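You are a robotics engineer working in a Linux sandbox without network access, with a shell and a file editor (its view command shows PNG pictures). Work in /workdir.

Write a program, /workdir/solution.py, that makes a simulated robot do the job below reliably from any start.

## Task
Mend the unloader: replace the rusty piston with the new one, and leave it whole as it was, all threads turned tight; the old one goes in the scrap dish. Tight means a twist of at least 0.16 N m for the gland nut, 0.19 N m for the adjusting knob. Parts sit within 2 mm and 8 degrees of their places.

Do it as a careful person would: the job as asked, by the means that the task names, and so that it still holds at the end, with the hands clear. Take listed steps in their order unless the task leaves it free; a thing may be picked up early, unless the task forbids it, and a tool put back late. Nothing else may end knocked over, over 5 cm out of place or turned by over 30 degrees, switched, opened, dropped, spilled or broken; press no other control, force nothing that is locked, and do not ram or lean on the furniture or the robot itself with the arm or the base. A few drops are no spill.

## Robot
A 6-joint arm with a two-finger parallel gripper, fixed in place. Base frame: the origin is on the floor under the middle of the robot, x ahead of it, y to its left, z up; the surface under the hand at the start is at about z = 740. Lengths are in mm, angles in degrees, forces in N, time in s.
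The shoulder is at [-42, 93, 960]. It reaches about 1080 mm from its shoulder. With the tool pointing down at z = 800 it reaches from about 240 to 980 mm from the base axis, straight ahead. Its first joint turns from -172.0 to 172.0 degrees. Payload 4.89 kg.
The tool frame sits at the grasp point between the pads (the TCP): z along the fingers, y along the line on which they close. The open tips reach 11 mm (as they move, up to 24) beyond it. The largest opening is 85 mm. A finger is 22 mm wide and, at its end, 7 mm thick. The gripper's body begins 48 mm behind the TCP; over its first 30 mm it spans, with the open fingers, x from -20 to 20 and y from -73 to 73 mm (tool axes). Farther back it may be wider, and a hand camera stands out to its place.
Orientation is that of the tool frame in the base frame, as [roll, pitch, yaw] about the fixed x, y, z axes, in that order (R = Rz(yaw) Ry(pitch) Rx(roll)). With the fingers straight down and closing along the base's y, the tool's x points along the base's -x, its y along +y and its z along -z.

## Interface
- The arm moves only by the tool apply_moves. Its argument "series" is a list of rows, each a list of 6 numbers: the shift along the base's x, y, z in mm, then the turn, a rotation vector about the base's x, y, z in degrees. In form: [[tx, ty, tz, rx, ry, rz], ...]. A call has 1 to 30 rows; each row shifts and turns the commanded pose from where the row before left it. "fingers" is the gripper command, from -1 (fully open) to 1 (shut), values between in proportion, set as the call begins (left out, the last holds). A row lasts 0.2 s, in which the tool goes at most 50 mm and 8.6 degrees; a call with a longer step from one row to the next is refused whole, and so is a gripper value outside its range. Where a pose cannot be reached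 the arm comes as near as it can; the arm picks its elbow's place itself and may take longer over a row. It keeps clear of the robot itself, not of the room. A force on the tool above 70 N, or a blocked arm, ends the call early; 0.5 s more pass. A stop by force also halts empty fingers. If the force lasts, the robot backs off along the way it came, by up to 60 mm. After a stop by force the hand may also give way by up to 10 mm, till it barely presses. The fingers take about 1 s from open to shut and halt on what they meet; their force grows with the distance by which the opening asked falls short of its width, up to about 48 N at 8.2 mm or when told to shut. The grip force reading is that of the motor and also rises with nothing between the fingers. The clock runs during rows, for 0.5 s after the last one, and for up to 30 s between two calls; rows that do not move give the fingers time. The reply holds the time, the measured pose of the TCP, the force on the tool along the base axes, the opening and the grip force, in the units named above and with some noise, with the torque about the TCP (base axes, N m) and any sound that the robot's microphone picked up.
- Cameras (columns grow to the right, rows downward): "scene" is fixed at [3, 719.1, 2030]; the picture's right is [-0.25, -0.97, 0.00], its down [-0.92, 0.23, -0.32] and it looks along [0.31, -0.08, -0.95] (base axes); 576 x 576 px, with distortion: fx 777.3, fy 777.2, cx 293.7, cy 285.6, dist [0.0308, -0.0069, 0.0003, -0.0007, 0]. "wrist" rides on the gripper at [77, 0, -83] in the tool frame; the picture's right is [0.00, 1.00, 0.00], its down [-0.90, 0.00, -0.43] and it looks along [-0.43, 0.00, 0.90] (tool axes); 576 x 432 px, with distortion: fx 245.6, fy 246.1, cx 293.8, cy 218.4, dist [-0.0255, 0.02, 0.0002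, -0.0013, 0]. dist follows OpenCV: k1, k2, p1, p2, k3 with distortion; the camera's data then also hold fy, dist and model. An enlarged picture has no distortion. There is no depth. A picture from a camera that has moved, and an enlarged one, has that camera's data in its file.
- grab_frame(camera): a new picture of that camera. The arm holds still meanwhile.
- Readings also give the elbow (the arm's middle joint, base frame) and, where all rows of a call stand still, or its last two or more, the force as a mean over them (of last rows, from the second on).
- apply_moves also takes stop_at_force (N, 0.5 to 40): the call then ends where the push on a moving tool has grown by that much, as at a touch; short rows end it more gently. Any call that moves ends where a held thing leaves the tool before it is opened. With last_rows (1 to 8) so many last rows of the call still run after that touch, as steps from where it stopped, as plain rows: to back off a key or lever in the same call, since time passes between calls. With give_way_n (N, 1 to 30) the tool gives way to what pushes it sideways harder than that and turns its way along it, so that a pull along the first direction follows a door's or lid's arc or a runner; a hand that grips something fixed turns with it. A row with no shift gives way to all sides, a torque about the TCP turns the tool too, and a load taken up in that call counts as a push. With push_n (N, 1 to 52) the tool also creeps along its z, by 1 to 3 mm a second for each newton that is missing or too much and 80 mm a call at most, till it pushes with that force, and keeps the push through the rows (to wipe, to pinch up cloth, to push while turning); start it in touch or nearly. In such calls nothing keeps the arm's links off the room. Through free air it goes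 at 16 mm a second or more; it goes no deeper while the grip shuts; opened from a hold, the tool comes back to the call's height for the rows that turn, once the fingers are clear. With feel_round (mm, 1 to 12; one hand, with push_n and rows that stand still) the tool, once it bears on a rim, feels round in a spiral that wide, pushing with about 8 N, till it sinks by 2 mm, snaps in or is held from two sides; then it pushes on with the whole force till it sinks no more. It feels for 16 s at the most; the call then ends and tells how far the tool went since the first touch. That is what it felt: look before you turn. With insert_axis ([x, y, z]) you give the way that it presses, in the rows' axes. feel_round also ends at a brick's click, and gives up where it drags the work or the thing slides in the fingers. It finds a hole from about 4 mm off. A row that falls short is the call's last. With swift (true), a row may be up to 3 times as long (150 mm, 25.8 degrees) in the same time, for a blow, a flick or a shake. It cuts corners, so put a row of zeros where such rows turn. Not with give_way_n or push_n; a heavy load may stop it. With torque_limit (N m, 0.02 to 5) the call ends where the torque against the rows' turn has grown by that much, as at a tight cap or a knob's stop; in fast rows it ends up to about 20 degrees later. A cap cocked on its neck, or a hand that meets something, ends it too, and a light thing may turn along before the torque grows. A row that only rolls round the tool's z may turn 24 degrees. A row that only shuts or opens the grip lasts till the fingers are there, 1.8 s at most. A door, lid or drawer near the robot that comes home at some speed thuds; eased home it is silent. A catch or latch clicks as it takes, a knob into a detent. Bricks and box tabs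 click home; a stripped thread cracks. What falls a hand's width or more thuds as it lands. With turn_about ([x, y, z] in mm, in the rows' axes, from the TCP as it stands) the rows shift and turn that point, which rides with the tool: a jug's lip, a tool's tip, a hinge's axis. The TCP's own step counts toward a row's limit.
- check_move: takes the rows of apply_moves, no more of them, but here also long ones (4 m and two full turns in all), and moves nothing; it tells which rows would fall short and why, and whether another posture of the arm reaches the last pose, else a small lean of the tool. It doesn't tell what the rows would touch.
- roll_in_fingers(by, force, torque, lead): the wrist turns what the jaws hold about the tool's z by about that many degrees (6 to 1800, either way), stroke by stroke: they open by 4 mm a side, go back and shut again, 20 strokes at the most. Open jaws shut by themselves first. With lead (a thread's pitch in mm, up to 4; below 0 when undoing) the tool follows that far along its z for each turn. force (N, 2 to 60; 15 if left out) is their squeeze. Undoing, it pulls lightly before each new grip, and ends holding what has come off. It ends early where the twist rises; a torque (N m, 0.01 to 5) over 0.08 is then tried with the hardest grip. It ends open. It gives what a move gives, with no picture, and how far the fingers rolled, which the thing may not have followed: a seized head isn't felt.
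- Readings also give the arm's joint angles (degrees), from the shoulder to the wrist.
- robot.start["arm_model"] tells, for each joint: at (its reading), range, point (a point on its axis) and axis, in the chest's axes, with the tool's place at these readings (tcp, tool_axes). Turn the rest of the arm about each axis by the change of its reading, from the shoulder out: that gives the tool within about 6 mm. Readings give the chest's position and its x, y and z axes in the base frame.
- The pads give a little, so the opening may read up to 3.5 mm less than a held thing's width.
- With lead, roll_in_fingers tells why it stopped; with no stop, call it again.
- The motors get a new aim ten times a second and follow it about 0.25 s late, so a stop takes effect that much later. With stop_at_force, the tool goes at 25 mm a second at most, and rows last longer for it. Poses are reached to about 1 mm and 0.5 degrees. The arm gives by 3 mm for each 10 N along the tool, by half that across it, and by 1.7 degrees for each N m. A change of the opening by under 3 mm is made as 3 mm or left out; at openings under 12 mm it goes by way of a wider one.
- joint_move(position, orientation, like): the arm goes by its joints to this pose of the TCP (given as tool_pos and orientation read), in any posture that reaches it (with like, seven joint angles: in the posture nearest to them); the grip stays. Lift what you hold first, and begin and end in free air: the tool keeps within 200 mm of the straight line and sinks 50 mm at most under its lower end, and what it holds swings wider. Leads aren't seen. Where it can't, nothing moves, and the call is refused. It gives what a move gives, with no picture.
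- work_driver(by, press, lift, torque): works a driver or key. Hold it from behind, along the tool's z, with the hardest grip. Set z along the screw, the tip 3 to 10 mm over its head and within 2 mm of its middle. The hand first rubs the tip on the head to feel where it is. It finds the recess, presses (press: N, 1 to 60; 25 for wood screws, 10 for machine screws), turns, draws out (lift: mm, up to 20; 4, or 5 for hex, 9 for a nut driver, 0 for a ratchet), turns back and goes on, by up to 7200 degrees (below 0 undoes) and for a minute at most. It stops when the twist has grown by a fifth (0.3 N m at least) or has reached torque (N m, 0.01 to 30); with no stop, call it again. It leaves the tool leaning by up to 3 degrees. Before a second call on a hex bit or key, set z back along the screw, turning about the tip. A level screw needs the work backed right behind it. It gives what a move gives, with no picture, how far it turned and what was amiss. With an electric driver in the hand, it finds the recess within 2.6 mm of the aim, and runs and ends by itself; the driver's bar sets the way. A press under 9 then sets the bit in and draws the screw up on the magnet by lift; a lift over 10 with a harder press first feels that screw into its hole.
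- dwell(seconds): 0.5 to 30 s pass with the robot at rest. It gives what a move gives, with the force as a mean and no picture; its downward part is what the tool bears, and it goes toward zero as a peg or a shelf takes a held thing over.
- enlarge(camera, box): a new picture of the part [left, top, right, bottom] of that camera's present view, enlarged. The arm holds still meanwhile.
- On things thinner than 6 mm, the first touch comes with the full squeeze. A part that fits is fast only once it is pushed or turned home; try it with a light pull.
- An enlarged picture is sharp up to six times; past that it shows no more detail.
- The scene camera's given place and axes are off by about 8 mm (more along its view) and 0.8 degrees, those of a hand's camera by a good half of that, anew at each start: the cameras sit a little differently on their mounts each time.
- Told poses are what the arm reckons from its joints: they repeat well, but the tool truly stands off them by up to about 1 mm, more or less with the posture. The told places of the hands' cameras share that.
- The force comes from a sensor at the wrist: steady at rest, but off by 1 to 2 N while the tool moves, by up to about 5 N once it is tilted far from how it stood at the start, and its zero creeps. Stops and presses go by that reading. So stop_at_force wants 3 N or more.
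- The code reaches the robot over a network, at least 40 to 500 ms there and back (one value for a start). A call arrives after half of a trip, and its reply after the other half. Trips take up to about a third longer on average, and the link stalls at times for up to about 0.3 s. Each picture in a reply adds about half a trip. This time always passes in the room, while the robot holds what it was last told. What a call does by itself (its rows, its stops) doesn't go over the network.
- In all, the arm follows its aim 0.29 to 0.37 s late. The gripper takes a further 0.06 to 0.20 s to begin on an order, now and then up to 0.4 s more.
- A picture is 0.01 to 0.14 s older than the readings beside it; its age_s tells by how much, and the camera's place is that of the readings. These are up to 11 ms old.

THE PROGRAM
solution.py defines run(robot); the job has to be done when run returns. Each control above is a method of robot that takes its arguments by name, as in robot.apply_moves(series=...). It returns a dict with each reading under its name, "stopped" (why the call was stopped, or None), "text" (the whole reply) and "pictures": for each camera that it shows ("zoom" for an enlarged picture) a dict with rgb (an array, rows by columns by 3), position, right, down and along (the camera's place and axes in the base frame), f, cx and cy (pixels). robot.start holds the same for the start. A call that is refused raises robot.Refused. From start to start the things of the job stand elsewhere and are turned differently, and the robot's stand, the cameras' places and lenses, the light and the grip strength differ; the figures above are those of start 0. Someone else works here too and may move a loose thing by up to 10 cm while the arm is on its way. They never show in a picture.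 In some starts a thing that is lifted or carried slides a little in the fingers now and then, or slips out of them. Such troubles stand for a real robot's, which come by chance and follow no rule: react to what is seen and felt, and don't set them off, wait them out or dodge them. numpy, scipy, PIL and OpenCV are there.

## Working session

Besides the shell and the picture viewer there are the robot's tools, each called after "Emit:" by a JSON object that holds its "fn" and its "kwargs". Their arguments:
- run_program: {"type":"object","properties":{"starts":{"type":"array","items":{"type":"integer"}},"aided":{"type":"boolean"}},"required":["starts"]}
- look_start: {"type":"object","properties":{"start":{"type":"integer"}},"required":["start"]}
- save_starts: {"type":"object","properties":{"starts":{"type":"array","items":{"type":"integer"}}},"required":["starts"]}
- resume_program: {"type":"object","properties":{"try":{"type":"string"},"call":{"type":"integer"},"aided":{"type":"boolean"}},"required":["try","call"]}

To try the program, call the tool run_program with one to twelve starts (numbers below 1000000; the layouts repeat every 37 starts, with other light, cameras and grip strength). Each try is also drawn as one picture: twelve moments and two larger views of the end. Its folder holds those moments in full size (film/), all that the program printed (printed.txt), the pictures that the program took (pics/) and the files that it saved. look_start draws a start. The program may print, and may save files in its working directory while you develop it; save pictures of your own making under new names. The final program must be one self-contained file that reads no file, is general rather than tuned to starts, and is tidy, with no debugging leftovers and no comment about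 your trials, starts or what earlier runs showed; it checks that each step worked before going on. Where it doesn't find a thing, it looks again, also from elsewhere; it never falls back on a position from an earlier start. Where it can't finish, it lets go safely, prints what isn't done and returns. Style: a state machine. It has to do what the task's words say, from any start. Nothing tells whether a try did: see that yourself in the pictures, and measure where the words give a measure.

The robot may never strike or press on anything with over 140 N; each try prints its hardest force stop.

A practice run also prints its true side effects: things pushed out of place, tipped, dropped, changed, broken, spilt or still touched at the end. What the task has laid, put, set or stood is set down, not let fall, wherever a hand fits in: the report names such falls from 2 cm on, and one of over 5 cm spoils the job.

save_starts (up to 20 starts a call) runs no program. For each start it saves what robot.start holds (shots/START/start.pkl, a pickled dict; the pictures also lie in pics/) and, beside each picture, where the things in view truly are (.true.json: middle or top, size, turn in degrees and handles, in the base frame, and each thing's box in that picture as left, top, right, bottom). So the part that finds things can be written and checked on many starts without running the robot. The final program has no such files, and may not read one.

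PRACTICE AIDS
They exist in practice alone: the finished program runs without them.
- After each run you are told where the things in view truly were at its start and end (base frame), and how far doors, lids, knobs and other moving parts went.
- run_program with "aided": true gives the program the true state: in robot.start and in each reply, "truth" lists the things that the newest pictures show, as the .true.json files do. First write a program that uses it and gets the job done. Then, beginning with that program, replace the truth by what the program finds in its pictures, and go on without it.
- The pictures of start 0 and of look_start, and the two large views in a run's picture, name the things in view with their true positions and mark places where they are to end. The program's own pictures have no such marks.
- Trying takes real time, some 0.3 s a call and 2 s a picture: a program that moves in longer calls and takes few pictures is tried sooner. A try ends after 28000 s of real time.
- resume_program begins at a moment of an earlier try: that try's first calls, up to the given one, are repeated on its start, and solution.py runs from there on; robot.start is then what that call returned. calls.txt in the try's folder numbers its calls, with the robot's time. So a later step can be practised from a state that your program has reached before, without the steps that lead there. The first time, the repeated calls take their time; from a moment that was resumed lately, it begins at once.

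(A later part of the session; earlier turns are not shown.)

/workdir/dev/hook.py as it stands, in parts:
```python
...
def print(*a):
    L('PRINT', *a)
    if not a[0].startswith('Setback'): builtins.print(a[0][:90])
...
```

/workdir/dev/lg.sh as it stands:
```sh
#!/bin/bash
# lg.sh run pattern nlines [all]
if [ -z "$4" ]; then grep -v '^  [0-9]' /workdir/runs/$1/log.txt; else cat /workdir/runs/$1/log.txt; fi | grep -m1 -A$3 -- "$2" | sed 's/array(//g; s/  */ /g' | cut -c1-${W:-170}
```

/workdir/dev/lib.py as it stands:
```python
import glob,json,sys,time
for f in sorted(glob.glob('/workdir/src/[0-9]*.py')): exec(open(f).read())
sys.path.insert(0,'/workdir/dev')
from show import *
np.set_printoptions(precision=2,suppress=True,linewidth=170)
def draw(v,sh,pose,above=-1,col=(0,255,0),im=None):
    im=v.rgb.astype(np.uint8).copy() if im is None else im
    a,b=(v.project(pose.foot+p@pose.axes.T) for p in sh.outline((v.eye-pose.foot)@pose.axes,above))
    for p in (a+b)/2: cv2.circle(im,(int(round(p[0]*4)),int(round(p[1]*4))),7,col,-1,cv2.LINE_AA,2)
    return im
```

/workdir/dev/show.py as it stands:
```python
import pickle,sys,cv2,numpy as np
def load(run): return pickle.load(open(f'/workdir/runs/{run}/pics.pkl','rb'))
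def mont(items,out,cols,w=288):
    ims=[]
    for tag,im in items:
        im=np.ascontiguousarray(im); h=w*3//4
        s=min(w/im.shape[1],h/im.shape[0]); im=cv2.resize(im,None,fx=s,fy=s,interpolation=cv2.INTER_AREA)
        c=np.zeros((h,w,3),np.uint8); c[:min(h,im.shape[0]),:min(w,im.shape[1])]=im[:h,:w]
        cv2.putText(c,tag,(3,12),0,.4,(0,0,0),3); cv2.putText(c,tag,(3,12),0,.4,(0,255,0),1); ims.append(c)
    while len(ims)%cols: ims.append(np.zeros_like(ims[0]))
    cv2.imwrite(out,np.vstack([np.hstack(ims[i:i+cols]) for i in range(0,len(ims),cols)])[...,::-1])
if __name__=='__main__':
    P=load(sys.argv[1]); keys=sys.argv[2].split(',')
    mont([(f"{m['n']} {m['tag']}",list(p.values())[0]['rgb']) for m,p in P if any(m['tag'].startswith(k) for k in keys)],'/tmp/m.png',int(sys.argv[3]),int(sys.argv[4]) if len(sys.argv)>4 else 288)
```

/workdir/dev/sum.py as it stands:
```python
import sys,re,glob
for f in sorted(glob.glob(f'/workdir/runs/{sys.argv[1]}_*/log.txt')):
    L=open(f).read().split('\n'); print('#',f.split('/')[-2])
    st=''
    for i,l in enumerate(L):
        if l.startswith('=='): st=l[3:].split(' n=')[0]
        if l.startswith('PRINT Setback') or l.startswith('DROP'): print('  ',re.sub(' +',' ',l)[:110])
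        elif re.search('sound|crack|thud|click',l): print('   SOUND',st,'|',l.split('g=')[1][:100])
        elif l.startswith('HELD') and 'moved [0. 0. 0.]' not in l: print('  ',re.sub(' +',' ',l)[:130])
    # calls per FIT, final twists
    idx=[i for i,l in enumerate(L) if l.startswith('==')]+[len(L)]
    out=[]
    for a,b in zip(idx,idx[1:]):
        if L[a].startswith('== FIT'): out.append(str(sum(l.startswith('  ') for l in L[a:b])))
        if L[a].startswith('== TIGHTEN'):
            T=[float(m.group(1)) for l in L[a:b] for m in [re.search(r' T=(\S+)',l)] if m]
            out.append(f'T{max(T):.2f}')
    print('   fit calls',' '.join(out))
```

Emit:
{"fn": "run_program", "kwargs": {"starts": [4,8,9,10,11,12,16,17], "aided": true}}

```text
start 4: the program ran to its end; ended at 2060 s after 979 calls; force stops 0; side effects: none; picture: runs/023_start4/film.png
truly, at the start (base frame, mm): new piston middle [595.0, -595.0, 790.0], turned 180.0 degrees; adjusting knob middle [730.0, -555.0, 853.0], turned 180.0 degrees; scrap top [560.0, -472.0, 744.0], turned -2.0 degrees
truly, at the end (base frame, mm): new piston middle [610.0, -601.0, 799.0], turned -167.0 degrees; spring washer middle [493.0, -588.0, 744.0], turned 179.0 degrees; valve spring middle [482.0, -648.0, 755.0], turned 163.0 degrees; spring washer middle [661.0, -372.0, 744.0], turned -163.0 degrees; gland nut middle [590.0, -359.0, 749.0], turned 176.0 degrees; adjusting knob middle [734.0, -408.0, 783.0], turned -40.0 degrees; rusty piston middle [556.0, -468.0, 750.0], turned -88.0 degrees; scrap top [557.0, -466.0, 744.0], turned 1.0 degrees; swivel castor middle [386.0, -489.0, 790.0], turned -180.0 degrees; scrap dish middle [557.0, -466.0, 752.0], turned 1.0 degrees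; green nozzle middle [389.0, -441.0, 757.0], turned -180.0 degrees; yellow nozzle middle [343.0, -441.0, 757.0], turned -180.0 degrees; height spacer middle [343.0, -489.0, 764.0], turned -180.0 degrees; quick coupler middle [297.0, -489.0, 775.0], turned -180.0 degrees; jet strainer middle [297.0, -441.0, 756.0], turned 180.0 degrees; quick coupler middle [251.0, -489.0, 775.0], turned 180.0 degrees
Cannot go on: the new piston was not found.
Not done: fit the new piston; fit the gland nut; fit the lower washer; fit the valve sprin

start 8: the program ran to its end; ended at 1467 s after 712 calls; force stops 0; side effects: none; picture: runs/023_start8/film.png
truly, at the start (base frame, mm): new piston middle [595.0, -545.0, 790.0], turned 180.0 degrees; adjusting knob middle [730.0, -505.0, 853.0], turned 180.0 degrees; scrap top [534.0, -396.0, 744.0], turned -169.0 degrees
truly, at the end (base frame, mm): adjusting knob middle [730.0, -505.0, 853.0], turned -48.0 degrees; rusty piston middle [530.0, -396.0, 750.0], turned -75.0 degrees; scrap top [534.0, -396.0, 744.0], turned -169.0 degrees; swivel castor middle [386.0, -439.0, 790.0], turned -180.0 degrees; scrap dish middle [534.0, -396.0, 752.0], turned -169.0 degrees; green nozzle middle [389.0, -391.0, 757.0], turned -180.0 degrees; yellow nozzle middle [343.0, -391.0, 757.0], turned -180.0 degrees; height spacer middle [343.0, -439.0, 764.0], turned -180.0 degrees; quick coupler middle [297.0, -439.0, 775.0], turned -180.0 degrees; jet strainer middle [297.0, -391.0, 756.0], turned 180.0 degrees; quick coupler middle [251.0, -439.0, 775.0], turned 180.0 degrees
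The unloader is mended.

start 9: the program ran to its end; ended at 1227 s after 605 calls; force stops 0; side effects: none; picture: runs/023_start9/film.png
truly, at the start (base frame, mm): new piston middle [672.0, 170.0, 790.0], turned -45.0 degrees; adjusting knob middle [548.0, 237.0, 853.0], turned -45.0 degrees; scrap top [743.0, 111.0, 744.0], turned 24.0 degrees; green nozzle middle [709.0, -85.0, 757.0], turned -45.0 degrees; swivel castor middle [745.0, -53.0, 790.0], turned -45.0 degrees; yellow nozzle middle [741.0, -117.0, 757.0], turned -45.0 degrees
truly, at the end (base frame, mm): adjusting knob middle [548.0, 237.0, 853.0], turned -146.0 degrees; rusty piston middle [741.0, 109.0, 750.0], turned -67.0 degrees; scrap top [743.0, 111.0, 744.0], turned 24.0 degrees; swivel castor middle [745.0, -53.0, 790.0], turned -45.0 degrees; scrap dish middle [743.0, 111.0, 752.0], turned 24.0 degrees; green nozzle middle [709.0, -85.0, 757.0], turned -45.0 degrees; height spacer middle [775.0, -83.0, 764.0], turned -45.0 degrees; yellow nozzle middle [741.0, -117.0, 757.0], turned -45.0 degrees; quick coupler middle [808.0, -116.0, 775.0], turned -45.0 degrees; valve leaflet middle [806.0, 370.0, 873.0], turned -52.0 degrees; jet strainer middle [774.0, -150.0, 756.0], turned -45.0 degrees; quick coupler middle [840.0, -149.0, 775.0], turned -45.0 degrees; jet strainer middle [806.0, -182.0, 756.0], turned -45.0 degrees
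truly, parts that move: service kit box right side turns from 90 (shut) to 0 (open) degrees: 0 at the start, 0 to 0 on the way, 0 at the end; service kit box right back ear turns from 90 (shut) to 0 (open) degrees: 0 at the start, 0 to 0 on the way, 0 at the end; service kit box right lid wing turns from 90 (shut) to 0 (open) degrees: 0 at the start, 0 to 0 on the way, 0 at the end
The unloader is mended.

start 10: the program ran to its end; ended at 1268 s after 573 calls; force stops 0; side effects: none; picture: runs/023_start10/film.png
truly, at the start (base frame, mm): new piston middle [595.0, -545.0, 790.0], turned 180.0 degrees; adjusting knob middle [730.0, -505.0, 853.0], turned 180.0 degrees; scrap top [637.0, -356.0, 744.0], turned -166.0 degrees; quick coupler middle [251.0, -439.0, 775.0], turned 180.0 degrees; quick coupler middle [297.0, -439.0, 775.0], turned 180.0 degrees; spray bar middle [195.0, -572.0, 777.0], turned 180.0 degrees; jet strainer middle [251.0, -391.0, 756.0], turned 180.0 degrees; jet strainer middle [297.0, -391.0, 756.0], turned 180.0 degrees; swivel castor middle [386.0, -439.0, 790.0], turned 180.0 degrees; height spacer middle [343.0, -439.0, 764.0], turned 180.0 degrees; yellow nozzle middle [343.0, -391.0, 757.0], turned 180.0 degrees; green nozzle middle [389.0, -391.0, 757.0], turned 180.0 degrees; broom leaflet middle [195.0, -754.0, 873.0], turned 180.0 degrees
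truly, at the end (base frame, mm): adjusting knob middle [730.0, -505.0, 853.0], turned -45.0 degrees; rusty piston middle [635.0, -356.0, 750.0], turned -72.0 degrees; scrap top [637.0, -357.0, 744.0], turned -166.0 degrees; scrap dish middle [637.0, -357.0, 752.0], turned -166.0 degrees; swivel castor middle [386.0, -439.0, 790.0], turned 180.0 degrees; green nozzle middle [389.0, -391.0, 757.0], turned 180.0 degrees; yellow nozzle middle [343.0, -391.0, 757.0], turned 180.0 degrees; height spacer middle [343.0, -439.0, 764.0], turned 180.0 degrees; quick coupler middle [297.0, -439.0, 775.0], turned 180.0 degrees; jet strainer middle [251.0, -391.0, 756.0], turned 180.0 degrees
truly, parts that move: service kit box right front ear turns from 90 (shut) to 0 (open) degrees: -0 at the start, -0 to -0 on the way, -0 at the end; service kit box right side turns from 90 (shut) to 0 (open) degrees: 0 at the start, 0 to 0 on the way, 0 at the end
The unloader is mended.

start 11: the program ran to its end; ended at 2244 s after 1068 calls; force stops 0; side effects: none; picture: runs/023_start11/film.png
truly, at the start (base frame, mm): new piston middle [495.0, 645.0, 790.0], turned -90.0 degrees; adjusting knob middle [455.0, 780.0, 853.0], turned -90.0 degrees; scrap top [367.0, 586.0, 744.0], turned -104.0 degrees; spray bar middle [522.0, 245.0, 777.0], turned -90.0 degrees; broom leaflet middle [704.0, 245.0, 873.0], turned -90.0 degrees; quick coupler middle [389.0, 301.0, 775.0], turned -90.0 degrees; quick coupler middle [389.0, 347.0, 775.0], turned -90.0 degrees; jet strainer middle [341.0, 301.0, 756.0], turned -90.0 degrees; height spacer middle [389.0, 393.0, 764.0], turned -90.0 degrees; swivel castor middle [389.0, 436.0, 790.0], turned -90.0 degrees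; jet strainer middle [341.0, 347.0, 756.0], turned -90.0 degrees; yellow nozzle middle [341.0, 393.0, 757.0], turned -90.0 degrees; green nozzle middle [341.0, 439.0, 757.0], turned -90.0 degrees
truly, at the end (base frame, mm): adjusting knob middle [455.0, 780.0, 853.0], turned -98.0 degrees; rusty piston middle [367.0, 583.0, 750.0], turned -8.0 degrees; scrap top [367.0, 586.0, 744.0], turned -104.0 degrees; swivel castor middle [389.0, 436.0, 790.0], turned -90.0 degrees; green nozzle middle [341.0, 439.0, 757.0], turned -90.0 degrees; scrap dish middle [367.0, 586.0, 752.0], turned -104.0 degrees; yellow nozzle middle [341.0, 393.0, 757.0], turned -90.0 degrees; height spacer middle [389.0, 393.0, 764.0], turned -90.0 degrees; quick coupler middle [389.0, 347.0, 775.0], turned -90.0 degrees; jet strainer middle [341.0, 347.0, 756.0], turned -90.0 degrees; quick coupler middle [389.0, 301.0, 775.0], turned -90.0 degrees; jet strainer middle [341.0, 301.0, 756.0], turned -90.0 degrees; spray bar middle [522.0, 245.0, 777.0], turned -90.0 degrees
truly, parts that move: service kit box right side turns from 90 (shut) to 0 (open) degrees: 0 at the start, 0 to 0 on the way, 0 at the end; service kit box right back ear turns from 90 (shut) to 0 (open) degrees: 0 at the start, 0 to 0 on the way, 0 at the end
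The unloader is mended.

start 12: the program ran to its end; ended at 1126 s after 596 calls; force stops 0; side effects: none; picture: runs/023_start12/film.png
truly, at the start (base frame, mm): new piston middle [545.0, -545.0, 790.0], turned 180.0 degrees; adjusting knob middle [680.0, -505.0, 853.0], turned 180.0 degrees; scrap top [508.0, -367.0, 744.0], turned -78.0 degrees
truly, at the end (base frame, mm): adjusting knob middle [680.0, -505.0, 853.0], turned -41.0 degrees; rusty piston middle [509.0, -366.0, 750.0], turned -165.0 degrees; scrap top [508.0, -367.0, 744.0], turned -78.0 degrees; scrap dish middle [508.0, -367.0, 752.0], turned -78.0 degrees; swivel castor middle [336.0, -439.0, 790.0], turned -180.0 degrees; green nozzle middle [339.0, -391.0, 757.0], turned -180.0 degrees; yellow nozzle middle [293.0, -391.0, 757.0], turned -180.0 degrees; height spacer middle [293.0, -439.0, 764.0], turned -180.0 degrees; quick coupler middle [247.0, -439.0, 775.0], turned -180.0 degrees; jet strainer middle [247.0, -391.0, 756.0], turned 180.0 degrees; quick coupler middle [201.0, -439.0, 775.0], turned 180.0 degrees; jet strainer middle [201.0, -391.0, 756.0], turned 180.0 degrees
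truly, parts that move: service kit box right front ear turns from 90 (shut) to 0 (open) degrees: -0 at the start, -0 to -0 on the way, -0 at the end; service kit box right side turns from 90 (shut) to 0 (open) degrees: 0 at the start, 0 to 0 on the way, 0 at the end; service kit box right back ear turns from 90 (shut) to 0 (open) degrees: 0 at the start, 0 to 0 on the way, 0 at the end
The unloader is mended.

start 16: the program ran to its end; ended at 1124 s after 544 calls; force stops 0; side effects: none; picture: runs/023_start16/film.png
truly, at the start (base frame, mm): new piston middle [495.0, 595.0, 790.0], turned -90.0 degrees; adjusting knob middle [455.0, 730.0, 853.0], turned -90.0 degrees; scrap top [312.0, 702.0, 744.0], turned 84.0 degrees; swivel castor middle [389.0, 386.0, 790.0], turned -90.0 degrees; green nozzle middle [341.0, 389.0, 757.0], turned -90.0 degrees; height spacer middle [389.0, 343.0, 764.0], turned -90.0 degrees; yellow nozzle middle [341.0, 343.0, 757.0], turned -90.0 degrees; quick coupler middle [389.0, 297.0, 775.0], turned -90.0 degrees; jet strainer middle [341.0, 297.0, 756.0], turned -90.0 degrees; quick coupler middle [389.0, 251.0, 775.0], turned -90.0 degrees; jet strainer middle [341.0, 251.0, 756.0], turned -90.0 degrees; scrap dish middle [312.0, 702.0, 752.0], turned 84.0 degrees; spray bar middle [522.0, 195.0, 777.0], turned -90.0 degrees; broom leaflet middle [704.0, 195.0, 873.0], turned -90.0 degrees
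truly, at the end (base frame, mm): adjusting knob middle [455.0, 730.0, 853.0], turned 165.0 degrees; rusty piston middle [313.0, 699.0, 750.0], turned -2.0 degrees; scrap top [312.0, 702.0, 744.0], turned 84.0 degrees; swivel castor middle [389.0, 386.0, 790.0], turned -90.0 degrees; scrap dish middle [312.0, 702.0, 752.0], turned 84.0 degrees; green nozzle middle [341.0, 389.0, 757.0], turned -90.0 degrees; yellow nozzle middle [341.0, 343.0, 757.0], turned -90.0 degrees; height spacer middle [389.0, 343.0, 764.0], turned -90.0 degrees; quick coupler middle [389.0, 297.0, 775.0], turned -90.0 degrees; jet strainer middle [341.0, 251.0, 756.0], turned -90.0 degrees
The unloader is mended.

start 17: the program ran to its end; ended at 1390 s after 730 calls; force stops 0; side effects: ul worn was dropped, not set down; picture: runs/023_start17/film.png
truly, at the start (base frame, mm): new piston middle [545.0, -545.0, 790.0], turned 180.0 degrees; adjusting knob middle [680.0, -505.0, 853.0], turned 180.0 degrees; scrap top [494.0, -442.0, 744.0], turned 36.0 degrees; green nozzle middle [339.0, -391.0, 757.0], turned -180.0 degrees; yellow nozzle middle [293.0, -391.0, 757.0], turned -180.0 degrees; swivel castor middle [336.0, -439.0, 790.0], turned -180.0 degrees; scrap dish middle [494.0, -442.0, 752.0], turned 36.0 degrees; jet strainer middle [247.0, -391.0, 756.0], turned 180.0 degrees; height spacer middle [293.0, -439.0, 764.0], turned -180.0 degrees
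truly, at the end (base frame, mm): adjusting knob middle [680.0, -505.0, 853.0], turned 78.0 degrees; rusty piston middle [495.0, -438.0, 750.0], turned 130.0 degrees; scrap top [495.0, -438.0, 744.0], turned 37.0 degrees; swivel castor middle [336.0, -439.0, 790.0], turned -180.0 degrees; scrap dish middle [495.0, -438.0, 752.0], turned 37.0 degrees; green nozzle middle [339.0, -391.0, 757.0], turned -180.0 degrees; height spacer middle [293.0, -439.0, 764.0], turned -180.0 degrees; yellow nozzle middle [293.0, -391.0, 757.0], turned -180.0 degrees; quick coupler middle [247.0, -439.0, 775.0], turned -180.0 degrees; jet strainer middle [247.0, -391.0, 756.0], turned 180.0 degrees; quick coupler middle [201.0, -439.0, 775.0], turned 180.0 degrees; valve leaflet middle [708.0, -713.0, 873.0], turned -174.0 degrees
truly, parts that move: service kit box right front ear turns from 90 (shut) to 0 (open) degrees: -0 at the start, -0 to -0 on the way, -0 at the end; service kit box right side turns from 90 (shut) to 0 (open) degrees: 0 at the start, 0 to 0 on the way, 0 at the end; service kit box right back ear turns from 90 (shut) to 0 (open) degrees: 0 at the start, 0 to 0 on the way, 0 at the end
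The unloader is mended.
```

```bash
cd /workdir; python3 dev/sum.py 023 | grep -v 'slipped out' | uniq -c | sed 's/^ *1 //' | cut -c1-120
```

```text
# 023_start10
   DROP park the gland nut LIFT [ -0.3 0. 161.6]
   DROP fit the new piston LIFT [-135. -39.8 170.3]
   SOUND FIT fit the lower washer | 0.0 heard: thud
   DROP fit the lower washer GOAL [-90.6 -26.3 197.4]
   SOUND LIFT fit the valve spring | 0.2 heard: thud
   DROP fit the valve spring LIFT [-224.3 40. 170. ]
   fit calls 11 7 T0.27 4 11 11 11 7 T0.31
# 023_start11
   HELD 90 adjusting knob moved [ 0. 0. -3.4] mid=[455.8 779.3 952.3] lean=0 err=[-1.2 -0.7 -1.7] tilt=0
   SOUND PARK park the adjusting knob | 0.0 heard: thud
   DROP park the adjusting knob GOAL [-130.8 -29.7 239.3]
   SOUND PARK park the top washer | 0.0 heard: thud
   DROP park the top washer GOAL [-164.2 -77.1 194.9]
   DROP park the valve spring LIFT [ -0.2 -0. 179.5]
   SOUND LIFT park the gland nut | 0.0 heard: thud
   DROP park the gland nut LIFT [ -0.6 0.3 196.3]
      5    PRINT Setback in UNSCREW: the gland nut did not come off.
   HELD 726 gland nut moved [ 0. 0. -7.8] mid=[456.1 779.3 914.1] lean=0 err=[ 0.1 -0.7 0.1] tilt=0
   DROP scrap the rusty piston LIFT [ -3.5 -7.2 200.4]
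   DROP fit the new piston LIFT [ 40. -134.8 145.4]
   SOUND FIT fit the valve spring | 0.0 heard: thud
   DROP fit the valve spring GOAL [-57.4 -21.7 200.3]
   HELD 937 valve spring moved [ 0. 0. -9.3] mid=[398.1 755.5 917.8] lean=0 err=[ 0.1 -0.5 0.8] tilt=0
   fit calls 11 7 T0.25 11 4 11 11 11 T0.31
# 023_start12
   DROP park the adjusting knob LIFT [ 0.5 -0. 191.3]
   DROP park the top washer LIFT [ -0.2 -0.2 187.2]
   SOUND FIT fit the lower washer | 0.0 heard: thud
   DROP fit the lower washer GOAL [-56.4 -16.2 197.5]
   fit calls 11 7 T0.27 4 11 11 11 10 T0.32
# 023_start16
   DROP park the top washer GOAL [-139.3 -212. 85.1]
   SOUND LIFT fit the gland nut | 0.1 heard: thud
   DROP fit the gland nut LIFT [ 148.2 -236.4 162.4]
   SOUND LIFT fit the top washer | 0.1 heard: thud
   DROP fit the top washer LIFT [-139.8 -212.1 182.3]
   fit calls 11 7 T0.26 11 11 11 7 T0.32
# 023_start17
   HELD 90 adjusting knob moved [ 0. 0. -28.6] mid=[ 680.3 -504.3 925.2] lean=0 err=[-0.7 -1.3 0.2] tilt=2
   DROP park the valve spring LIFT [ -0.2 -0. 184.6]
   DROP park the gland nut LIFT [ 0.1 0.2 181.7]
   SOUND SCRAP scrap the rusty piston | 0.1 heard: thud
   DROP scrap the rusty piston GOAL [-108.5 54.2 205.5]
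   DROP fit the new piston LIFT [-134.7 -39.9 155.3]
   SOUND LIFT fit the gland nut | 0.0 heard: thud
   DROP fit the gland nut LIFT [-236.3 -79.4 133.7]
   SOUND LIFT fit the lower washer | 0.1 heard: thud
   DROP fit the lower washer LIFT [ 75.4 101.2 128.3]
   SOUND LIFT fit the valve spring | 0.2 heard: thud
   DROP fit the valve spring LIFT [100.7 160.4 189.3]
   SOUND FIT fit the top washer | 0.1 heard: thud
   DROP fit the top washer GOAL [ -8.2 27. 198. ]
   HELD 652 adjusting knob moved [ 0. 0. -6.4] mid=[ 680.1 -504.6 949. ] lean=0 err=[0.1 0.4 1. ] tilt=0
   fit calls 11 7 T0.25 11 11 4 11 11 T0.29
# 023_start4
   DROP park the adjusting knob LIFT [ 0.7 0.1 204.5]
   DROP park the top washer LIFT [ 0.2 -0.2 191.8]
   DROP park the lower washer LIFT [ 0.1 0.1 163.8]
   SOUND SCRAP scrap the rusty piston | 0.0 heard: thud
   DROP scrap the rusty piston GOAL [-114.9 66.8 206. ]
      4    PRINT Setback in PICK: the fingers were blocked on the way to the rusty piston.
   HELD 358 rusty piston moved [-5.5 1. 7.5] mid=[ 582. -481.4 921.5] lean=89 err=[ 1. -0.4 -5.5] tilt=76
   DROP fit the new piston LIFT [-134.9 -39.6 190.3]
      8    PRINT Setback in PICK: the new piston is not where it was.
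   fit calls 
# 023_start8
   DROP park the adjusting knob LIFT [ 0.2 0.2 210.1]
   DROP park the top washer LIFT [ -0.4 0.4 182.6]
   SOUND PARK park the valve spring | 0.0 heard: thud
   DROP park the valve spring GOAL [-171.1 -116.3 198.6]
   DROP park the lower washer LIFT [ -0. 0.3 191.9]
   DROP scrap the rusty piston LIFT [ -6.6 4.7 200.3]
   SOUND FIT fit the gland nut | 0.1 heard: thud
   DROP fit the gland nut GOAL [-57.9 -8.3 202.4]
   SOUND LIFT fit the lower washer | 0.1 heard: thud
   DROP fit the lower washer LIFT [-248. -80.4 177.7]
   SOUND LIFT fit the valve spring | 0.0 heard: thud
   DROP fit the valve spring LIFT [-224.2 -140.4 135.4]
   HELD 545 valve spring moved [0. 0. 3.8] mid=[ 481.1 -537.7 789.3] lean=0 err=[-0.9 0.3 2.3] tilt=180
   SOUND LIFT fit the top washer | 0.1 heard: thud
   DROP fit the top washer LIFT [-68.4 171.5 138. ]
   fit calls 11 4 7 T0.26 11 11 11 7 T0.30
# 023_start9
   DROP park the adjusting knob LIFT [ -0.7 -0.2 225.7]
   DROP park the top washer LIFT [ 0.3 0.5 178.1]
   SOUND PARK park the valve spring | 0.1 heard: thud
   DROP park the valve spring GOAL [-163.5 52.7 198.3]
   HELD 189 valve spring moved [0. 0. 3.4] mid=[503.7 73.7 791.5] lean=0 err=[-0.3 0.7 1.5] tilt=180
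   DROP park the gland nut LIFT [ -0.3 -0. 181.5]
   DROP scrap the rusty piston LIFT [ -7.1 -3.8 180.4]
   SOUND LIFT fit the new piston | 0.1 heard: thud
   DROP fit the new piston LIFT [123.6 -67.7 185.2]
   fit calls 11 7 T0.26 11 11 11 19 T0.31
```

```bash
cd /workdir && W=150 bash dev/lg.sh 023_start11 "DROP park the gland nut" 32 all | cut -c1-135; echo;  W=140 bash dev/lg.sh 023_start17 "DROP scrap" 18; echo; W=140 bash dev/lg.sh 023_start4 "DROP fit the new" 24
```

```text
DROP park the gland nut LIFT [ -0.6 0.3 196.3]
PRINT Setback in LIFT: it slipped out of the fingers.
 328 675.9 n=2 p=[455.7, 779.6, 937.1] o=[-179.9, 0.1, -1.9] F=[0.52, -0.36, -0.06] T=0.01 w=43.1 g=0.0 
== SEARCH park the gland nut n=329 t=675.9
 330 681.3 n=9 p=[456.1, 779.7, 937.1] o=[-179.8, 0.2, -57.0] F=[0.9, -0.1, 0.2] T=0.03 w=43.1 g=0.2 
 332 685.8 n=17 p=[456.0, 779.5, 937.0] o=[179.9, 0.2, -176.9] F=[0.2, -0.3, 0.1] T=0.04 w=43.1 g=0.0 
SEE 333 gland nut True 0.33 mid=[456.5 779.3 831.5] lean=0 err=[ 1.5 -0.7 0.5] tilt=0
== PICK park the gland nut n=333 t=685.8
PLAN [456.5 779.3 852.5] yaw-home=0 tilt=0.0 (47.0, np.float64(12.0), np.float64(928.3875))
 335 688.1 n=2 p=[456.0, 779.5, 937.0] o=[179.9, 0.2, -176.9] F=[0.3, -0.6, 0.4] T=0.03 w=47.1 g=0.1 
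 336 690.9 n=10 p=[455.8, 779.7, 928.9] o=[179.9, 0.2, -117.0] F=[0.3, -0.3, 0.6] T=0.04 w=47.1 g=0.1 
 337 693.4 n=8 p=[455.8, 779.8, 929.0] o=[-179.9, 0.0, 118.1] F=[1.0, -0.1, 0.0] T=0.02 w=47.1 g=0.0 
 338 694.5 n=1 p=[455.8, 779.8, 929.0] o=[-179.9, 0.0, 118.2] F=[1.3, -0.3, -0.3] T=0.01 w=47.1 g=0.1 
 339 699.3 n=20 p=[456.4, 779.0, 852.2] o=[-179.9, 0.0, 118.2] F=[1.1, -0.2, 0.9] T=0.05 w=47.1 g=0.1 
 340 701.2 n=2 p=[456.2, 779.1, 852.4] o=[-179.9, 0.0, 118.3] F=[1.34, 0.09, 0.5] T=0.07 w=26.7 g=32.7 
== UNSCREW park the gland nut n=340 t=701.2
 341 704.6 n=13 p=[456.6, 779.7, 853.8] o=[-179.9, -0.2, -1.7] F=[3.6, 0.3, 0.9] T=0.02 w=27.3 g=32.8 
 342 706.2 n=10 p=[456.6, 779.7, 853.8] o=[-180.0, -0.2, -1.8] F=[0.6, -2.1, 0.7] T=0.07 w=27.3 g=33.0 stopped in row 5: FORCE
 343 707.3 n=1 p=[456.7, 779.7, 853.8] o=[-180.0, -0.2, -1.8] F=[0.8, -1.7, 0.7] T=0.07 w=27.3 g=32.8 
 344 709.0 n=2 p=[456.6, 779.7, 853.8] o=[-180.0, -0.2, -1.8] F=[1.19, -1.04, 0.54] T=0.05 w=43.1 g=0.0 
 345 712.4 n=13 p=[456.6, 779.4, 853.6] o=[-179.8, 0.0, 118.0] F=[0.9, -1.4, 0.2] T=0.04 w=43.1 g=0.2 
 346 714.1 n=2 p=[456.3, 779.3, 853.6] o=[-179.7, 0.0, 118.0] F=[0.35, -1.36, 0.62] T=0.04 w=26.7 g=32.8 
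 347 717.5 n=13 p=[457.2, 779.8, 854.8] o=[179.9, -0.1, -1.9] F=[3.9, 1.1, -0.6] T=-0.02 w=27.3 g=33.5 
 348 719.2 n=10 p=[457.2, 779.8, 854.8] o=[179.9, -0.1, -1.9] F=[1.7, -0.4, -0.4] T=0.0 w=27.3 g=32.9 stopped in row 5: FORCE
 349 720.3 n=1 p=[457.2, 779.7, 854.8] o=[179.9, -0.2, -1.9] F=[4.1, 0.2, -0.4] T=0.02 w=27.3 g=33.1 
 350 721.9 n=2 p=[456.3, 779.8, 854.8] o=[179.9, -0.2, -1.9] F=[1.94, -0.21, 0.1] T=0.02 w=43.1 g=0.0 
 351 725.4 n=13 p=[456.2, 779.4, 854.6] o=[-179.9, 0.0, 118.1] F=[1.4, -0.3, 0.0] T=0.02 w=43.1 g=0.1 
 352 727.2 n=2 p=[456.2, 779.5, 854.8] o=[-179.9, 0.0, 118.1] F=[1.73, -0.22, 0.32] T=0.03 w=27.3 g=32.7 
 353 730.7 n=13 p=[456.6, 779.6, 855.9] o=[-179.9, -0.1, -1.9] F=[2.8, 0.5, 0.3] T=-0.04 w=27.3 g=33.0 
 354 732.2 n=10 p=[456.6, 779.6, 855.9] o=[180.0, -0.1, -2.0] F=[1.6, -1.3, 0.3] T=-0.02 w=27.3 g=33.1 stopped in row 4: FORCE
 355 733.3 n=1 p=[456.6, 779.6, 855.9] o=[180.0, -0.1, -2.0] F=[2.2, -0.5, 0.4] T=-0.02 w=27.3 g=33.0 
 356 735.0 n=2 p=[456.5, 779.6, 855.9] o=[180.0, -0.1, -2.0] F=[1.83, -0.46, 0.08] T=-0.02 w=43.1 g=0.0 
 357 738.4 n=13 p=[456.5, 779.2, 855.6] o=[-179.8, 0.1, 117.9] F=[0.8, -0.7, 0.3] T=0.03 w=43.1 g=0.0 

DROP scrap the rusty piston GOAL [-108.5 54.2 205.5]
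PRINT Setback in SCRAP: it slipped out of the fingers.
== SEARCH scrap the rusty piston n=260 t=459.4
REST [ 571.6 -450.3 946.1] 9.0s
SEE 268 rusty piston False 0.12 mid=[ 552.8 -446. 757.5] lean=93 err=[ 52.8 -20. 7.5] tilt=92
SEE 272 rusty piston False 0.05 mid=[ 678.8 -504.9 862. ] lean=0 notruth
DISH ([ 494.1, -438.5, 740.6]), 36) [([495.0, -438.0, 744.0], 37.0)]
CHANGES [[ 502.1, -416.5]), [ 490.1, -466.5]), [ 520.1, -368.5]), [ 450.1, -498.5]), [ 542.1, -448.5]), [ 560.1, -400.5])] truth [('rusty pi
REST [ 502.1 -416.5 740.6] 8.3s
SEE 289 rusty piston True 0.39 mid=[ 499.7 -426. 749.4] lean=91 err=[-0.3 -0. -0.6] tilt=92
== PICK scrap the rusty piston n=289 t=514.6
PLAN [ 495.4 -439.9 770.1] yaw-home=-62 tilt=0.0 (31.0, np.int64(62), np.float64(799.6174607292596))
REST [ 499.7 -426. 751. ] 1.3s
SEE 293 rusty piston True 0.35 mid=[ 499.5 -426.1 751. ] lean=92 err=[-0.5 -0.1 1. ] tilt=92
== LIFT scrap the rusty piston n=298 t=536.4
HELD 301 rusty piston moved [0. 0. 0.] mid=[ 499.6 -426.3 905.7] lean=92 err=[-0.4 -0.3 -0.3] tilt=92
== SCRAP scrap the rusty piston n=301 t=544.2
PLAN [ 504.6 -430.9 773.7] yaw-home=80 tilt=-4.3 ()
HELD 304 rusty piston moved [0. 0. 0.] mid=[ 495.2 -437.8 805. ] lean=88 err=[0.2 0.2 0. ] tilt=88

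DROP fit the new piston LIFT [-134.9 -39.6 190.3]
PRINT Setback in LIFT: it slipped out of the fingers.
== SEARCH fit the new piston n=388 t=730.9
REST [ 594.9 -595.1 930.6] 6.0s
SEE 396 new piston True 0.27 mid=[ 626. -607.2 795.3] lean=0 err=[16. -6.2 -3.7] tilt=23
== PICK fit the new piston n=396 t=744.6
PLAN [ 626. -607.2 829. ] yaw-home=0 tilt=0.0 (31.0, np.float64(77.0), np.float64(874.4208333333333))
REST [ 626. -607.2 787.8] 0.5s
SEE 400 new piston False 0.15 mid=[ 629.5 -626.1 746.7] lean=92 err=[ 19.5 -25.1 -52.3] tilt=23
PRINT Setback in PICK: the new piston is not where it was.
== SEARCH fit the new piston n=403 t=762.4
REST [ 625.9 -606.9 875.3] 5.8s
SEE 411 new piston False 0.17 mid=[ 666. -597.3 745. ] lean=94 err=[ 56. 3.7 -54. ] tilt=23
REST [ 594.9 -595.1 930.6] 6.6s
SEE 419 new piston True 0.24 mid=[ 626.2 -606.9 795. ] lean=0 err=[16.2 -5.9 -4. ] tilt=23
== PICK fit the new piston n=419 t=791.6
PLAN [ 626.2 -606.9 829. ] yaw-home=-30 tilt=0.0 (31.0, np.float64(77.0), np.float64(874.4208333333333))
REST [ 626.2 -606.9 787.8] 0.6s
SEE 423 new piston False 0.14 mid=[ 616.5 -631.7 746.7] lean=92 err=[ 6.5 -30.7 -52.3] tilt=23
PRINT Setback in PICK: the new piston is not where it was.
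== SEARCH fit the new piston n=426 t=809.3
REST [ 626.3 -607.3 874.2] 7.2s
SEE 434 new piston False 0.15 mid=[ 665.9 -597.4 744.9] lean=92 err=[ 55.9 3.6 -54.1] tilt=23
SEE 438 new piston False 0.04 mid=[ 730.1 -555. 860.9] lean=0 err=[120.1 46. 61.9] tilt=23
DISH ([ 555.8, -467.5, 740.3]), 3) [([557.0, -466.0, 744.0], 1.0)]
```

```bash
cd /workdir && W=140 bash dev/lg.sh 023_start4 "DROP scrap" 44 | grep -v '^REST\|^=='
```

```text
DROP scrap the rusty piston GOAL [-114.9 66.8 206. ]
PRINT Setback in SCRAP: it slipped out of the fingers.
SEE 280 rusty piston True 0.35 mid=[ 601.6 -498.3 744.8] lean=94 err=[ -0.4 -3.3 -18.2] tilt=75
PLAN [ 586.5 -494.7 769.8] yaw-home=30 tilt=0.0 (24.0, np.int64(32), np.float64(799.7312194554625))
SEE 284 rusty piston True 0.32 mid=[ 606.9 -496.9 750.7] lean=92 err=[ 4.9 -1.9 -12.3] tilt=75
PRINT Setback in PICK: the fingers were blocked on the way to the rusty piston.
SEE 297 rusty piston True 0.39 mid=[ 602.4 -496.8 762.4] lean=74 err=[ 0.4 -0.8 -0.6] tilt=75
PLAN [ 587.7 -494.3 776.5] yaw-home=-147 tilt=0.0 (24.0, np.int64(32), np.float64(818.7968184289607))
SEE 301 rusty piston True 0.40 mid=[ 601.9 -496.6 762.4] lean=74 err=[-0.1 -0.6 -0.6] tilt=75
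PRINT Setback in PICK: the fingers were blocked on the way to the rusty piston.
SEE 314 rusty piston True 0.42 mid=[ 602.4 -496.9 761.5] lean=75 err=[ 0.4 -0.9 -1.5] tilt=75
PLAN [ 577.3 -492.5 772.5] yaw-home=34 tilt=-35.0 (24.0, np.int64(32), np.float64(819.0566686446381))
SEE 318 rusty piston True 0.39 mid=[ 605.8 -497.1 761.5] lean=75 err=[ 3.8 -1.1 -1.5] tilt=75
PRINT Setback in PICK: the fingers were blocked on the way to the rusty piston.
SEE 331 rusty piston True 0.42 mid=[ 602.6 -497.2 761.2] lean=75 err=[ 0.6 -1.2 -1.8] tilt=75
PLAN [ 577.6 -492.9 772.2] yaw-home=-146 tilt=35.0 (24.0, np.int64(32), np.float64(819.0437338674843))
SEE 335 rusty piston True 0.40 mid=[ 603.2 -496.6 761.2] lean=75 err=[ 1.2 -0.6 -1.8] tilt=75
PRINT Setback in PICK: the fingers were blocked on the way to the rusty piston.
SEE 348 rusty piston True 0.43 mid=[ 602.8 -497.2 761.4] lean=75 err=[ 0.8 -1.2 -1.6] tilt=75
PLAN [ 641.2 -503.9 783.9] yaw-home=31 tilt=35.0 (31.0, np.int64(77), np.float64(818.8281054729075))
SEE 352 rusty piston True 0.36 mid=[ 602.4 -497.4 761.4] lean=75 err=[ 0.4 -1.4 -1.6] tilt=75
HELD 358 rusty piston moved [-5.5 1. 7.5] mid=[ 582. -481.4 921.5] lean=89 err=[ 1. -0.4 -5.5] tilt=76
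PLAN [ 600.5 -475.7 785.5] yaw-home=38 tilt=32.0 ()
```

```bash
cd /workdir && awk '$1==288||$1==289||$1==302||$1==303||$1==304||$1==305||$1==320||$1==321' runs/023_start4/log.txt | cut -c1-150;  grep -A14 'HELD 304' runs/023_start17/log.txt | cut -c1-140; grep -A12 "== PICK park the gland nut" runs/023_start11/log.txt | grep 'SEE\|PLAN' | cut -c1-120;  grep "SEE.*gland nut True" runs/023_start11/log.txt | cut -c1-120; cat > /tmp/v.py <<'E'
exec(open('/workdir/dev/lib.py').read())
import pickle
def pic(run,n):
    for m,p in pickle.load(open(f'/workdir/runs/{run}/pics.pkl','rb')):
        if m['n']==n: return m,list(p.values())[0]
ims=[]
for run,n in (('023_start4',301),('023_start4',396),('023_start4',394),('023_start4',392),('023_start4',400),('023_start4',358)):
    m,p=pic(run,n); ims.append((str(n),p['rgb']))
mont(ims,'/tmp/o.png',3,400)
E
python3 /tmp/v.py
```

```text
  289 529.8 n=7 p=[591.4, -493.6, 936.6] o=[179.9, 0.0, 166.4] F=[0.2, 0.2, -1.1] T=0.0 w=24.1 g=0.0 
  302 557.5 n=1 p=[587.3, -493.8, 818.7] o=[-179.9, 0.1, -9.8] F=[0.1, 0.7, -0.3] T=0.02 w=24.1 g=0.1 
  303 560.4 n=12 p=[587.3, -494.0, 783.3] o=[-179.9, 0.1, -9.8] F=[0.5, 0.4, 0.5] T=0.01 w=24.1 g=0.1 stopped in row 12: FORCE
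  304 561.5 n=2 p=[587.3, -494.0, 783.3] o=[-179.9, 0.1, -9.8] F=[0.79, 0.33, 0.05] T=0.01 w=24.1 g=0.0 
  320 595.6 n=11 p=[581.6, -492.7, 783.3] o=[-179.9, 35.0, 170.1] F=[-0.3, 1.4, 0.0] T=-0.12 w=23.4 g=0.1 stopped in row 11: FORCE
  321 596.8 n=2 p=[580.9, -492.0, 783.6] o=[180.0, 34.9, 170.1] F=[-0.16, 1.28, -0.82] T=-0.15 w=23.4 g=0.1 
HELD 304 rusty piston moved [0. 0. 0.] mid=[ 495.2 -437.8  805. ] lean=88 err=[0.2 0.2 0. ] tilt=88
DISH (array([ 494.1, -438.5,  740.6]), 36) [([495.0, -438.0, 744.0], 37.0)]
  306 552.3 n=1 p=[505.7, -430.6, 804.5] o=[-180.0, 4.3, -144.1] F=[-0.6, 0.5, -0.1] T=0.02 w=8.8 g=44.3 
  307 554.4 n=7 p=[505.5, -430.1, 779.1] o=[-180.0, 4.3, -144.1] F=[0.3, 0.7, -0.2] T=0.03 w=8.8 g=43.9 
  308 556.7 n=13 p=[505.6, -430.1, 773.0] o=[180.0, 4.0, -144.1] F=[-0.1, 0.3, 0.6] T=0.02 w=8.8 g=44.0 stopped in row 8: FORCE
  309 558.2 n=2 p=[505.6, -430.1, 773.0] o=[180.0, 4.0, -144.1] F=[-0.46, 0.28, 0.4] T=0.02 w=25.5 g=0.1 
  310 559.5 n=3 p=[505.6, -430.4, 805.6] o=[179.7, 4.2, -144.1] F=[0.1, 0.4, -0.3] T=0.0 w=25.5 g=0.3 
  312 561.5 n=2 p=[505.6, -430.4, 805.5] o=[179.7, 4.2, -144.1] F=[0.04, 0.26, -0.38] T=0.0 w=85.2 g=0.1 
  313 564.4 n=11 p=[495.0, -437.9, 1040.2] o=[179.6, 0.0, -130.2] F=[0.2, -0.1, 0.5] T=0.03 w=85.2 g=0.1 
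  315 568.0 n=14 p=[494.9, -437.6, 1040.6] o=[-179.9, 0.0, 134.9] F=[-0.4, 0.3, 0.4] T=0.02 w=85.2 g=0.0 
  317 571.6 n=14 p=[494.9, -437.6, 1040.5] o=[-179.8, 0.0, 39.8] F=[-0.4, 0.2, 0.2] T=0.01 w=85.2 g=0.1 
REST [ 494.1 -438.5  740.6] 11.7s
SEE 318 rusty piston True 0.38 mid=[ 495.4 -437.1  749.6] lean=92 err=[ 0.4  0.9 -0.4] tilt=92
== PICK fit the new piston n=318 t=571.6
PLAN [ 545.  -544.3  832.3] yaw-home=0 tilt=0.0 (31.0, np.float64(77.0), np.float64(877.7208333333333))
PLAN [456.2 779.3 848.3] yaw-home=0 tilt=0.0 (47.0, np.float64(12.0), np.float64(928.3875))
SEE 294 gland nut True 0.31 mid=[456.4 779.2 827.3] lean=0 err=[ 1.4 -0.8  0.3] tilt=0
PLAN [456.5 779.3 852.5] yaw-home=0 tilt=0.0 (47.0, np.float64(12.0), np.float64(928.3875))
PLAN [456.3 779.2 852.2] yaw-home=0 tilt=0.0 (47.0, np.float64(12.0), np.float64(928.3875))
PLAN [456.4 779.3 852.2] yaw-home=0 tilt=0.0 (47.0, np.float64(12.0), np.float64(928.3875))
PLAN [456.3 779.3 852.5] yaw-home=0 tilt=0.0 (47.0, np.float64(12.0), np.float64(928.3875))
PLAN [456.3 779.4 852.2] yaw-home=0 tilt=0.0 (47.0, np.float64(12.0), np.float64(928.3875))
PLAN [456.4 779.1 852.8] yaw-home=0 tilt=0.0 (47.0, np.float64(12.0), np.float64(928.3875))
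SEE 294 gland nut True 0.31 mid=[456.4 779.2 827.3] lean=0 err=[ 1.4 -0.8  0.3] tilt=0
SEE 333 gland nut True 0.33 mid=[456.5 779.3 831.5] lean=0 err=[ 1.5 -0.7  0.5] tilt=0
SEE 401 gland nut True 0.34 mid=[456.3 779.2 831.2] lean=0 err=[ 1.3 -0.8  0.2] tilt=0
SEE 469 gland nut True 0.34 mid=[456.4 779.3 831.2] lean=0 err=[ 1.4 -0.7  0.2] tilt=0
SEE 537 gland nut True 0.34 mid=[456.3 779.3 831.5] lean=0 err=[ 1.3 -0.7  0.5] tilt=0
SEE 605 gland nut True 0.34 mid=[456.3 779.4 831.2] lean=0 err=[ 1.3 -0.6  0.2] tilt=0
SEE 673 gland nut True 0.33 mid=[456.4 779.1 831.8] lean=0 err=[ 1.4 -0.9  0.8] tilt=0
SEE 735 gland nut True 0.46 mid=[268.7 603.  750.3] lean=0 err=[ 0.7 -1.   1.3] tilt=0
SEE 825 gland nut True 0.46 mid=[268.6 602.9 750.3] lean=0 err=[ 0.6 -1.1  1.3] tilt=0
SEE 876 gland nut True 0.30 mid=[456.3 779.4 827.1] lean=0 err=[ 1.3 -0.6  0.1] tilt=0
```

View /tmp/o.png

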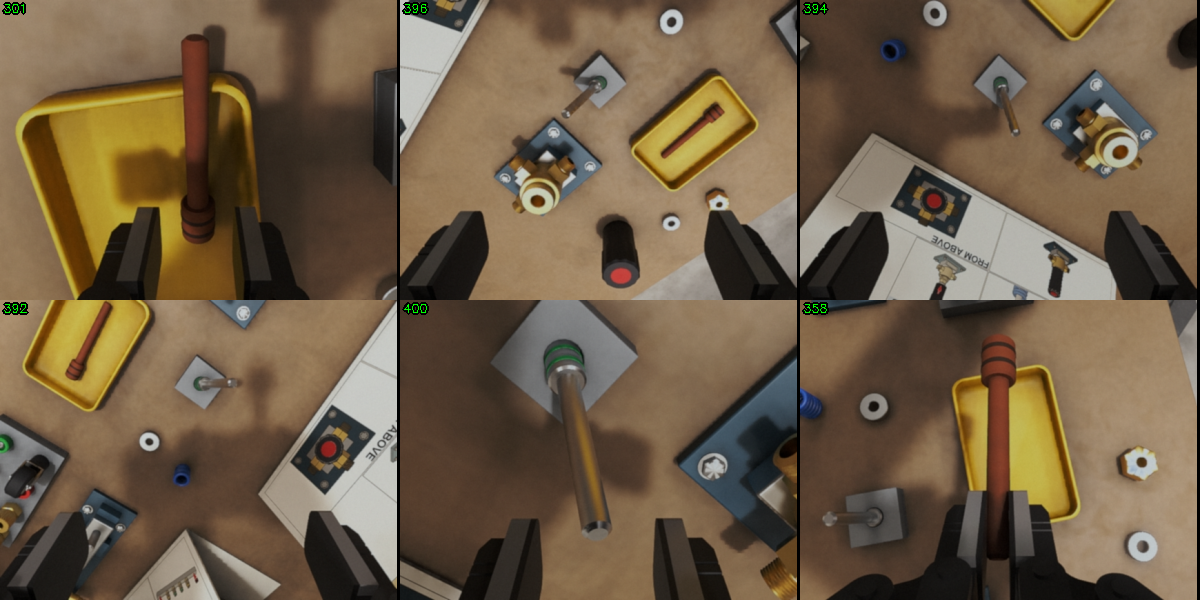

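```bash
cd /workdir && grep -n "^3[34][0-9]\b" runs/023_start11/calls.txt | sed -n 8,16p | cut -c1-150; grep -B12 "HELD 726" runs/023_start11/log.txt | cut -c1-130; cat > solution.py <<'E'
def run(robot):
    def mv(rows, **k):
        r = robot.apply_moves(series=rows, **k)
        return r
    def show(tag, r): print(tag, r['tool_pos'], r.get('mean force', r['contact_force']), r['torque'], r['gripper_width'], str(r['stopped'])[:20])
    Z=[0]*6
    def pull(tag):
        for i in range(3):
            show(tag, mv([[0,0,2.5,0,0,0],Z,Z,Z]))
        show('back', mv([[0,0,-7.5,0,0,0],Z,Z,Z]))
    print(robot.start['tool_pos'], robot.start['gripper_width'])
    pull('p0')
    for k in range(2):
        show('roll', mv([[0,0,1/12,0,0,20]]*6+[Z,Z]))
        pull('p%d'%(k+1))
E
```

```text
337:337 693.4 s apply_moves
338:338 694.5 s apply_moves
339:339 699.3 s apply_moves
340:340 701.2 s apply_moves
341:341 704.6 s apply_moves
342:342 706.2 s apply_moves
343:343 707.3 s apply_moves
344:344 709.0 s apply_moves
345:345 712.4 s apply_moves
  715 1509.6 n=13 p=[456.6, 779.8, 859.3] o=[-179.9, 0.0, 117.9] F=[1.2, -1.2, -0.2] T=0.01 w=43.1 g=0.1 
  716 1511.3 n=2 p=[456.0, 779.6, 859.5] o=[-179.8, 0.1, 118.0] F=[-0.11, -2.41, 0.4] T=0.0 w=27.3 g=32.7 
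  717 1514.8 n=13 p=[456.6, 779.9, 860.2] o=[179.7, -0.1, -2.2] F=[0.7, 0.0, -1.8] T=0.0 w=27.3 g=33.4 
  718 1516.4 n=10 p=[456.6, 780.0, 860.2] o=[179.7, -0.1, -2.3] F=[0.4, -2.0, -2.1] T=-0.01 w=27.3 g=33.3 stopped in row 5: FORCE
  719 1517.5 n=1 p=[456.6, 780.0, 860.2] o=[179.7, -0.1, -2.3] F=[0.9, -1.5, -0.1] T=-0.01 w=27.3 g=33.3 
  720 1519.1 n=2 p=[456.5, 780.0, 860.2] o=[179.7, -0.1, -1.8] F=[1.07, -1.59, -0.1] T=0.02 w=43.1 g=0.0 
  721 1522.6 n=13 p=[456.5, 779.9, 860.0] o=[-180.0, 0.1, 118.0] F=[0.8, -0.9, 0.4] T=0.0 w=43.1 g=0.1 
  722 1524.5 n=2 p=[456.2, 779.7, 860.2] o=[-179.9, 0.1, 118.1] F=[-0.39, -1.94, 0.71] T=0.01 w=26.7 g=32.4 
  723 1527.9 n=13 p=[455.9, 779.7, 861.2] o=[179.9, 0.0, -2.1] F=[1.2, -1.2, -0.1] T=0.01 w=26.7 g=32.8 
  724 1530.8 n=10 p=[456.5, 780.0, 871.0] o=[179.9, 0.0, -2.1] F=[0.5, -1.7, -1.1] T=0.0 w=26.7 g=32.8 
== LIFT park the gland nut n=724 t=1530.8
  725 1534.8 n=16 p=[456.2, 779.3, 943.1] o=[179.9, 0.0, -2.1] F=[0.8, -1.6, -1.1] T=0.01 w=26.7 g=32.6 
HELD 726 gland nut moved [ 0.   0.  -7.8] mid=[456.1 779.3 914.1] lean=0 err=[ 0.1 -0.7  0.1] tilt=0
```

Emit:
{"fn": "resume_program", "kwargs": {"try": "023_start11", "call": 340}}

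```text
start 11: the program ran to its end; ended at 726 s after 14 calls; force stops 0; side effects: ul gland is still touched; picture: runs/024_start11/film.png
truly, at the start (base frame, mm): new piston middle [495.0, 645.0, 790.0], turned -90.0 degrees; adjusting knob middle [455.0, 780.0, 853.0], turned -90.0 degrees; scrap top [367.0, 586.0, 744.0], turned -104.0 degrees; spray bar middle [522.0, 245.0, 777.0], turned -90.0 degrees; broom leaflet middle [704.0, 245.0, 873.0], turned -90.0 degrees; quick coupler middle [389.0, 301.0, 775.0], turned -90.0 degrees; quick coupler middle [389.0, 347.0, 775.0], turned -90.0 degrees; jet strainer middle [341.0, 301.0, 756.0], turned -90.0 degrees; height spacer middle [389.0, 393.0, 764.0], turned -90.0 degrees; swivel castor middle [389.0, 436.0, 790.0], turned -90.0 degrees; jet strainer middle [341.0, 347.0, 756.0], turned -90.0 degrees; yellow nozzle middle [341.0, 393.0, 757.0], turned -90.0 degrees; green nozzle middle [341.0, 439.0, 757.0], turned -90.0 degrees
truly, at the end (base frame, mm): new piston middle [495.0, 645.0, 790.0], turned -90.0 degrees; spring washer middle [280.0, 820.0, 744.0], turned -78.0 degrees; valve spring middle [268.0, 688.0, 755.0], turned -83.0 degrees; gland nut middle [455.0, 780.0, 831.0], turned 147.0 degrees; adjusting knob middle [315.0, 747.0, 783.0], turned -99.0 degrees; rusty piston middle [455.0, 780.0, 843.0], turned -87.0 degrees; scrap top [367.0, 586.0, 744.0], turned -104.0 degrees; valve leaflet middle [690.0, 731.0, 873.0], turned -80.0 degrees; scrap dish middle [367.0, 586.0, 752.0], turned -104.0 degrees; swivel castor middle [389.0, 436.0, 790.0], turned -90.0 degrees; green nozzle middle [341.0, 439.0, 757.0], turned -90.0 degrees; height spacer middle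 [389.0, 393.0, 764.0], turned -90.0 degrees; yellow nozzle middle [341.0, 393.0, 757.0], turned -90.0 degrees
[456.2, 779.3, 852.5] 26.7
p0 [456.2, 779.3, 852.5] [1.87, -0.08, -5.93] [0.09, 0.23, 0.08] 26.7 None
p0 [456.2, 779.3, 852.5] [1.41, -1.17, -12.87] [0.07, 0.2, 0.08] 26.7 None
p0 [456.2, 779.4, 852.5] [0.96, -1.97, -20.55] [0.06, 0.2, 0.08] 26.7 None
back [456.2, 779.3, 852.5] [-0.89, -4.73, -3.68] [-0.07, 0.31, 0.07] 26.7 None
roll [456.4, 780.0, 856.8] [-1.6, -3.19, -0.1] [0.01, 0.2, 0.03] 27.3 None
p1 [456.8, 779.8, 859.2] [-0.94, -3.48, -1.25] [0.14, 0.28, 0.0] 27.3 None
p1 [456.7, 779.9, 861.7] [-0.85, -3.04, -1.61] [0.03, 0.28, 0.0] 27.3 None
p1 [456.2, 779.5, 860.7] [1.15, -0.86, -0.55] [0.1, 0.17, 0.0] 27.3 None
back [455.5, 779.0, 853.6] [-0.66, -1.72, 0.83] [0.08, 0.31, 0.03] 26.7 None
roll [456.4, 780.0, 853.7] [0.89, 0.56, 0.23] [0.02, 0.13, -0.01] 27.3 None
p2 [456.3, 779.7, 856.6] [0.97, -0.3, -1.84] [0.06, 0.16, 0.0] 27.3 None
p2 [456.5, 779.9, 858.3] [0.66, -0.22, -0.72] [0.05, 0.1, 0.0] 27.3 None
p2 [456.5, 779.8, 861.0] [1.2, -0.54, -0.93] [0.05, 0.17, 0.01] 27.3 None
back [456.3, 779.7, 853.8] [1.81, 1.39, 0.22] [0.08, 0.21, 0.03] 27.3 None
```

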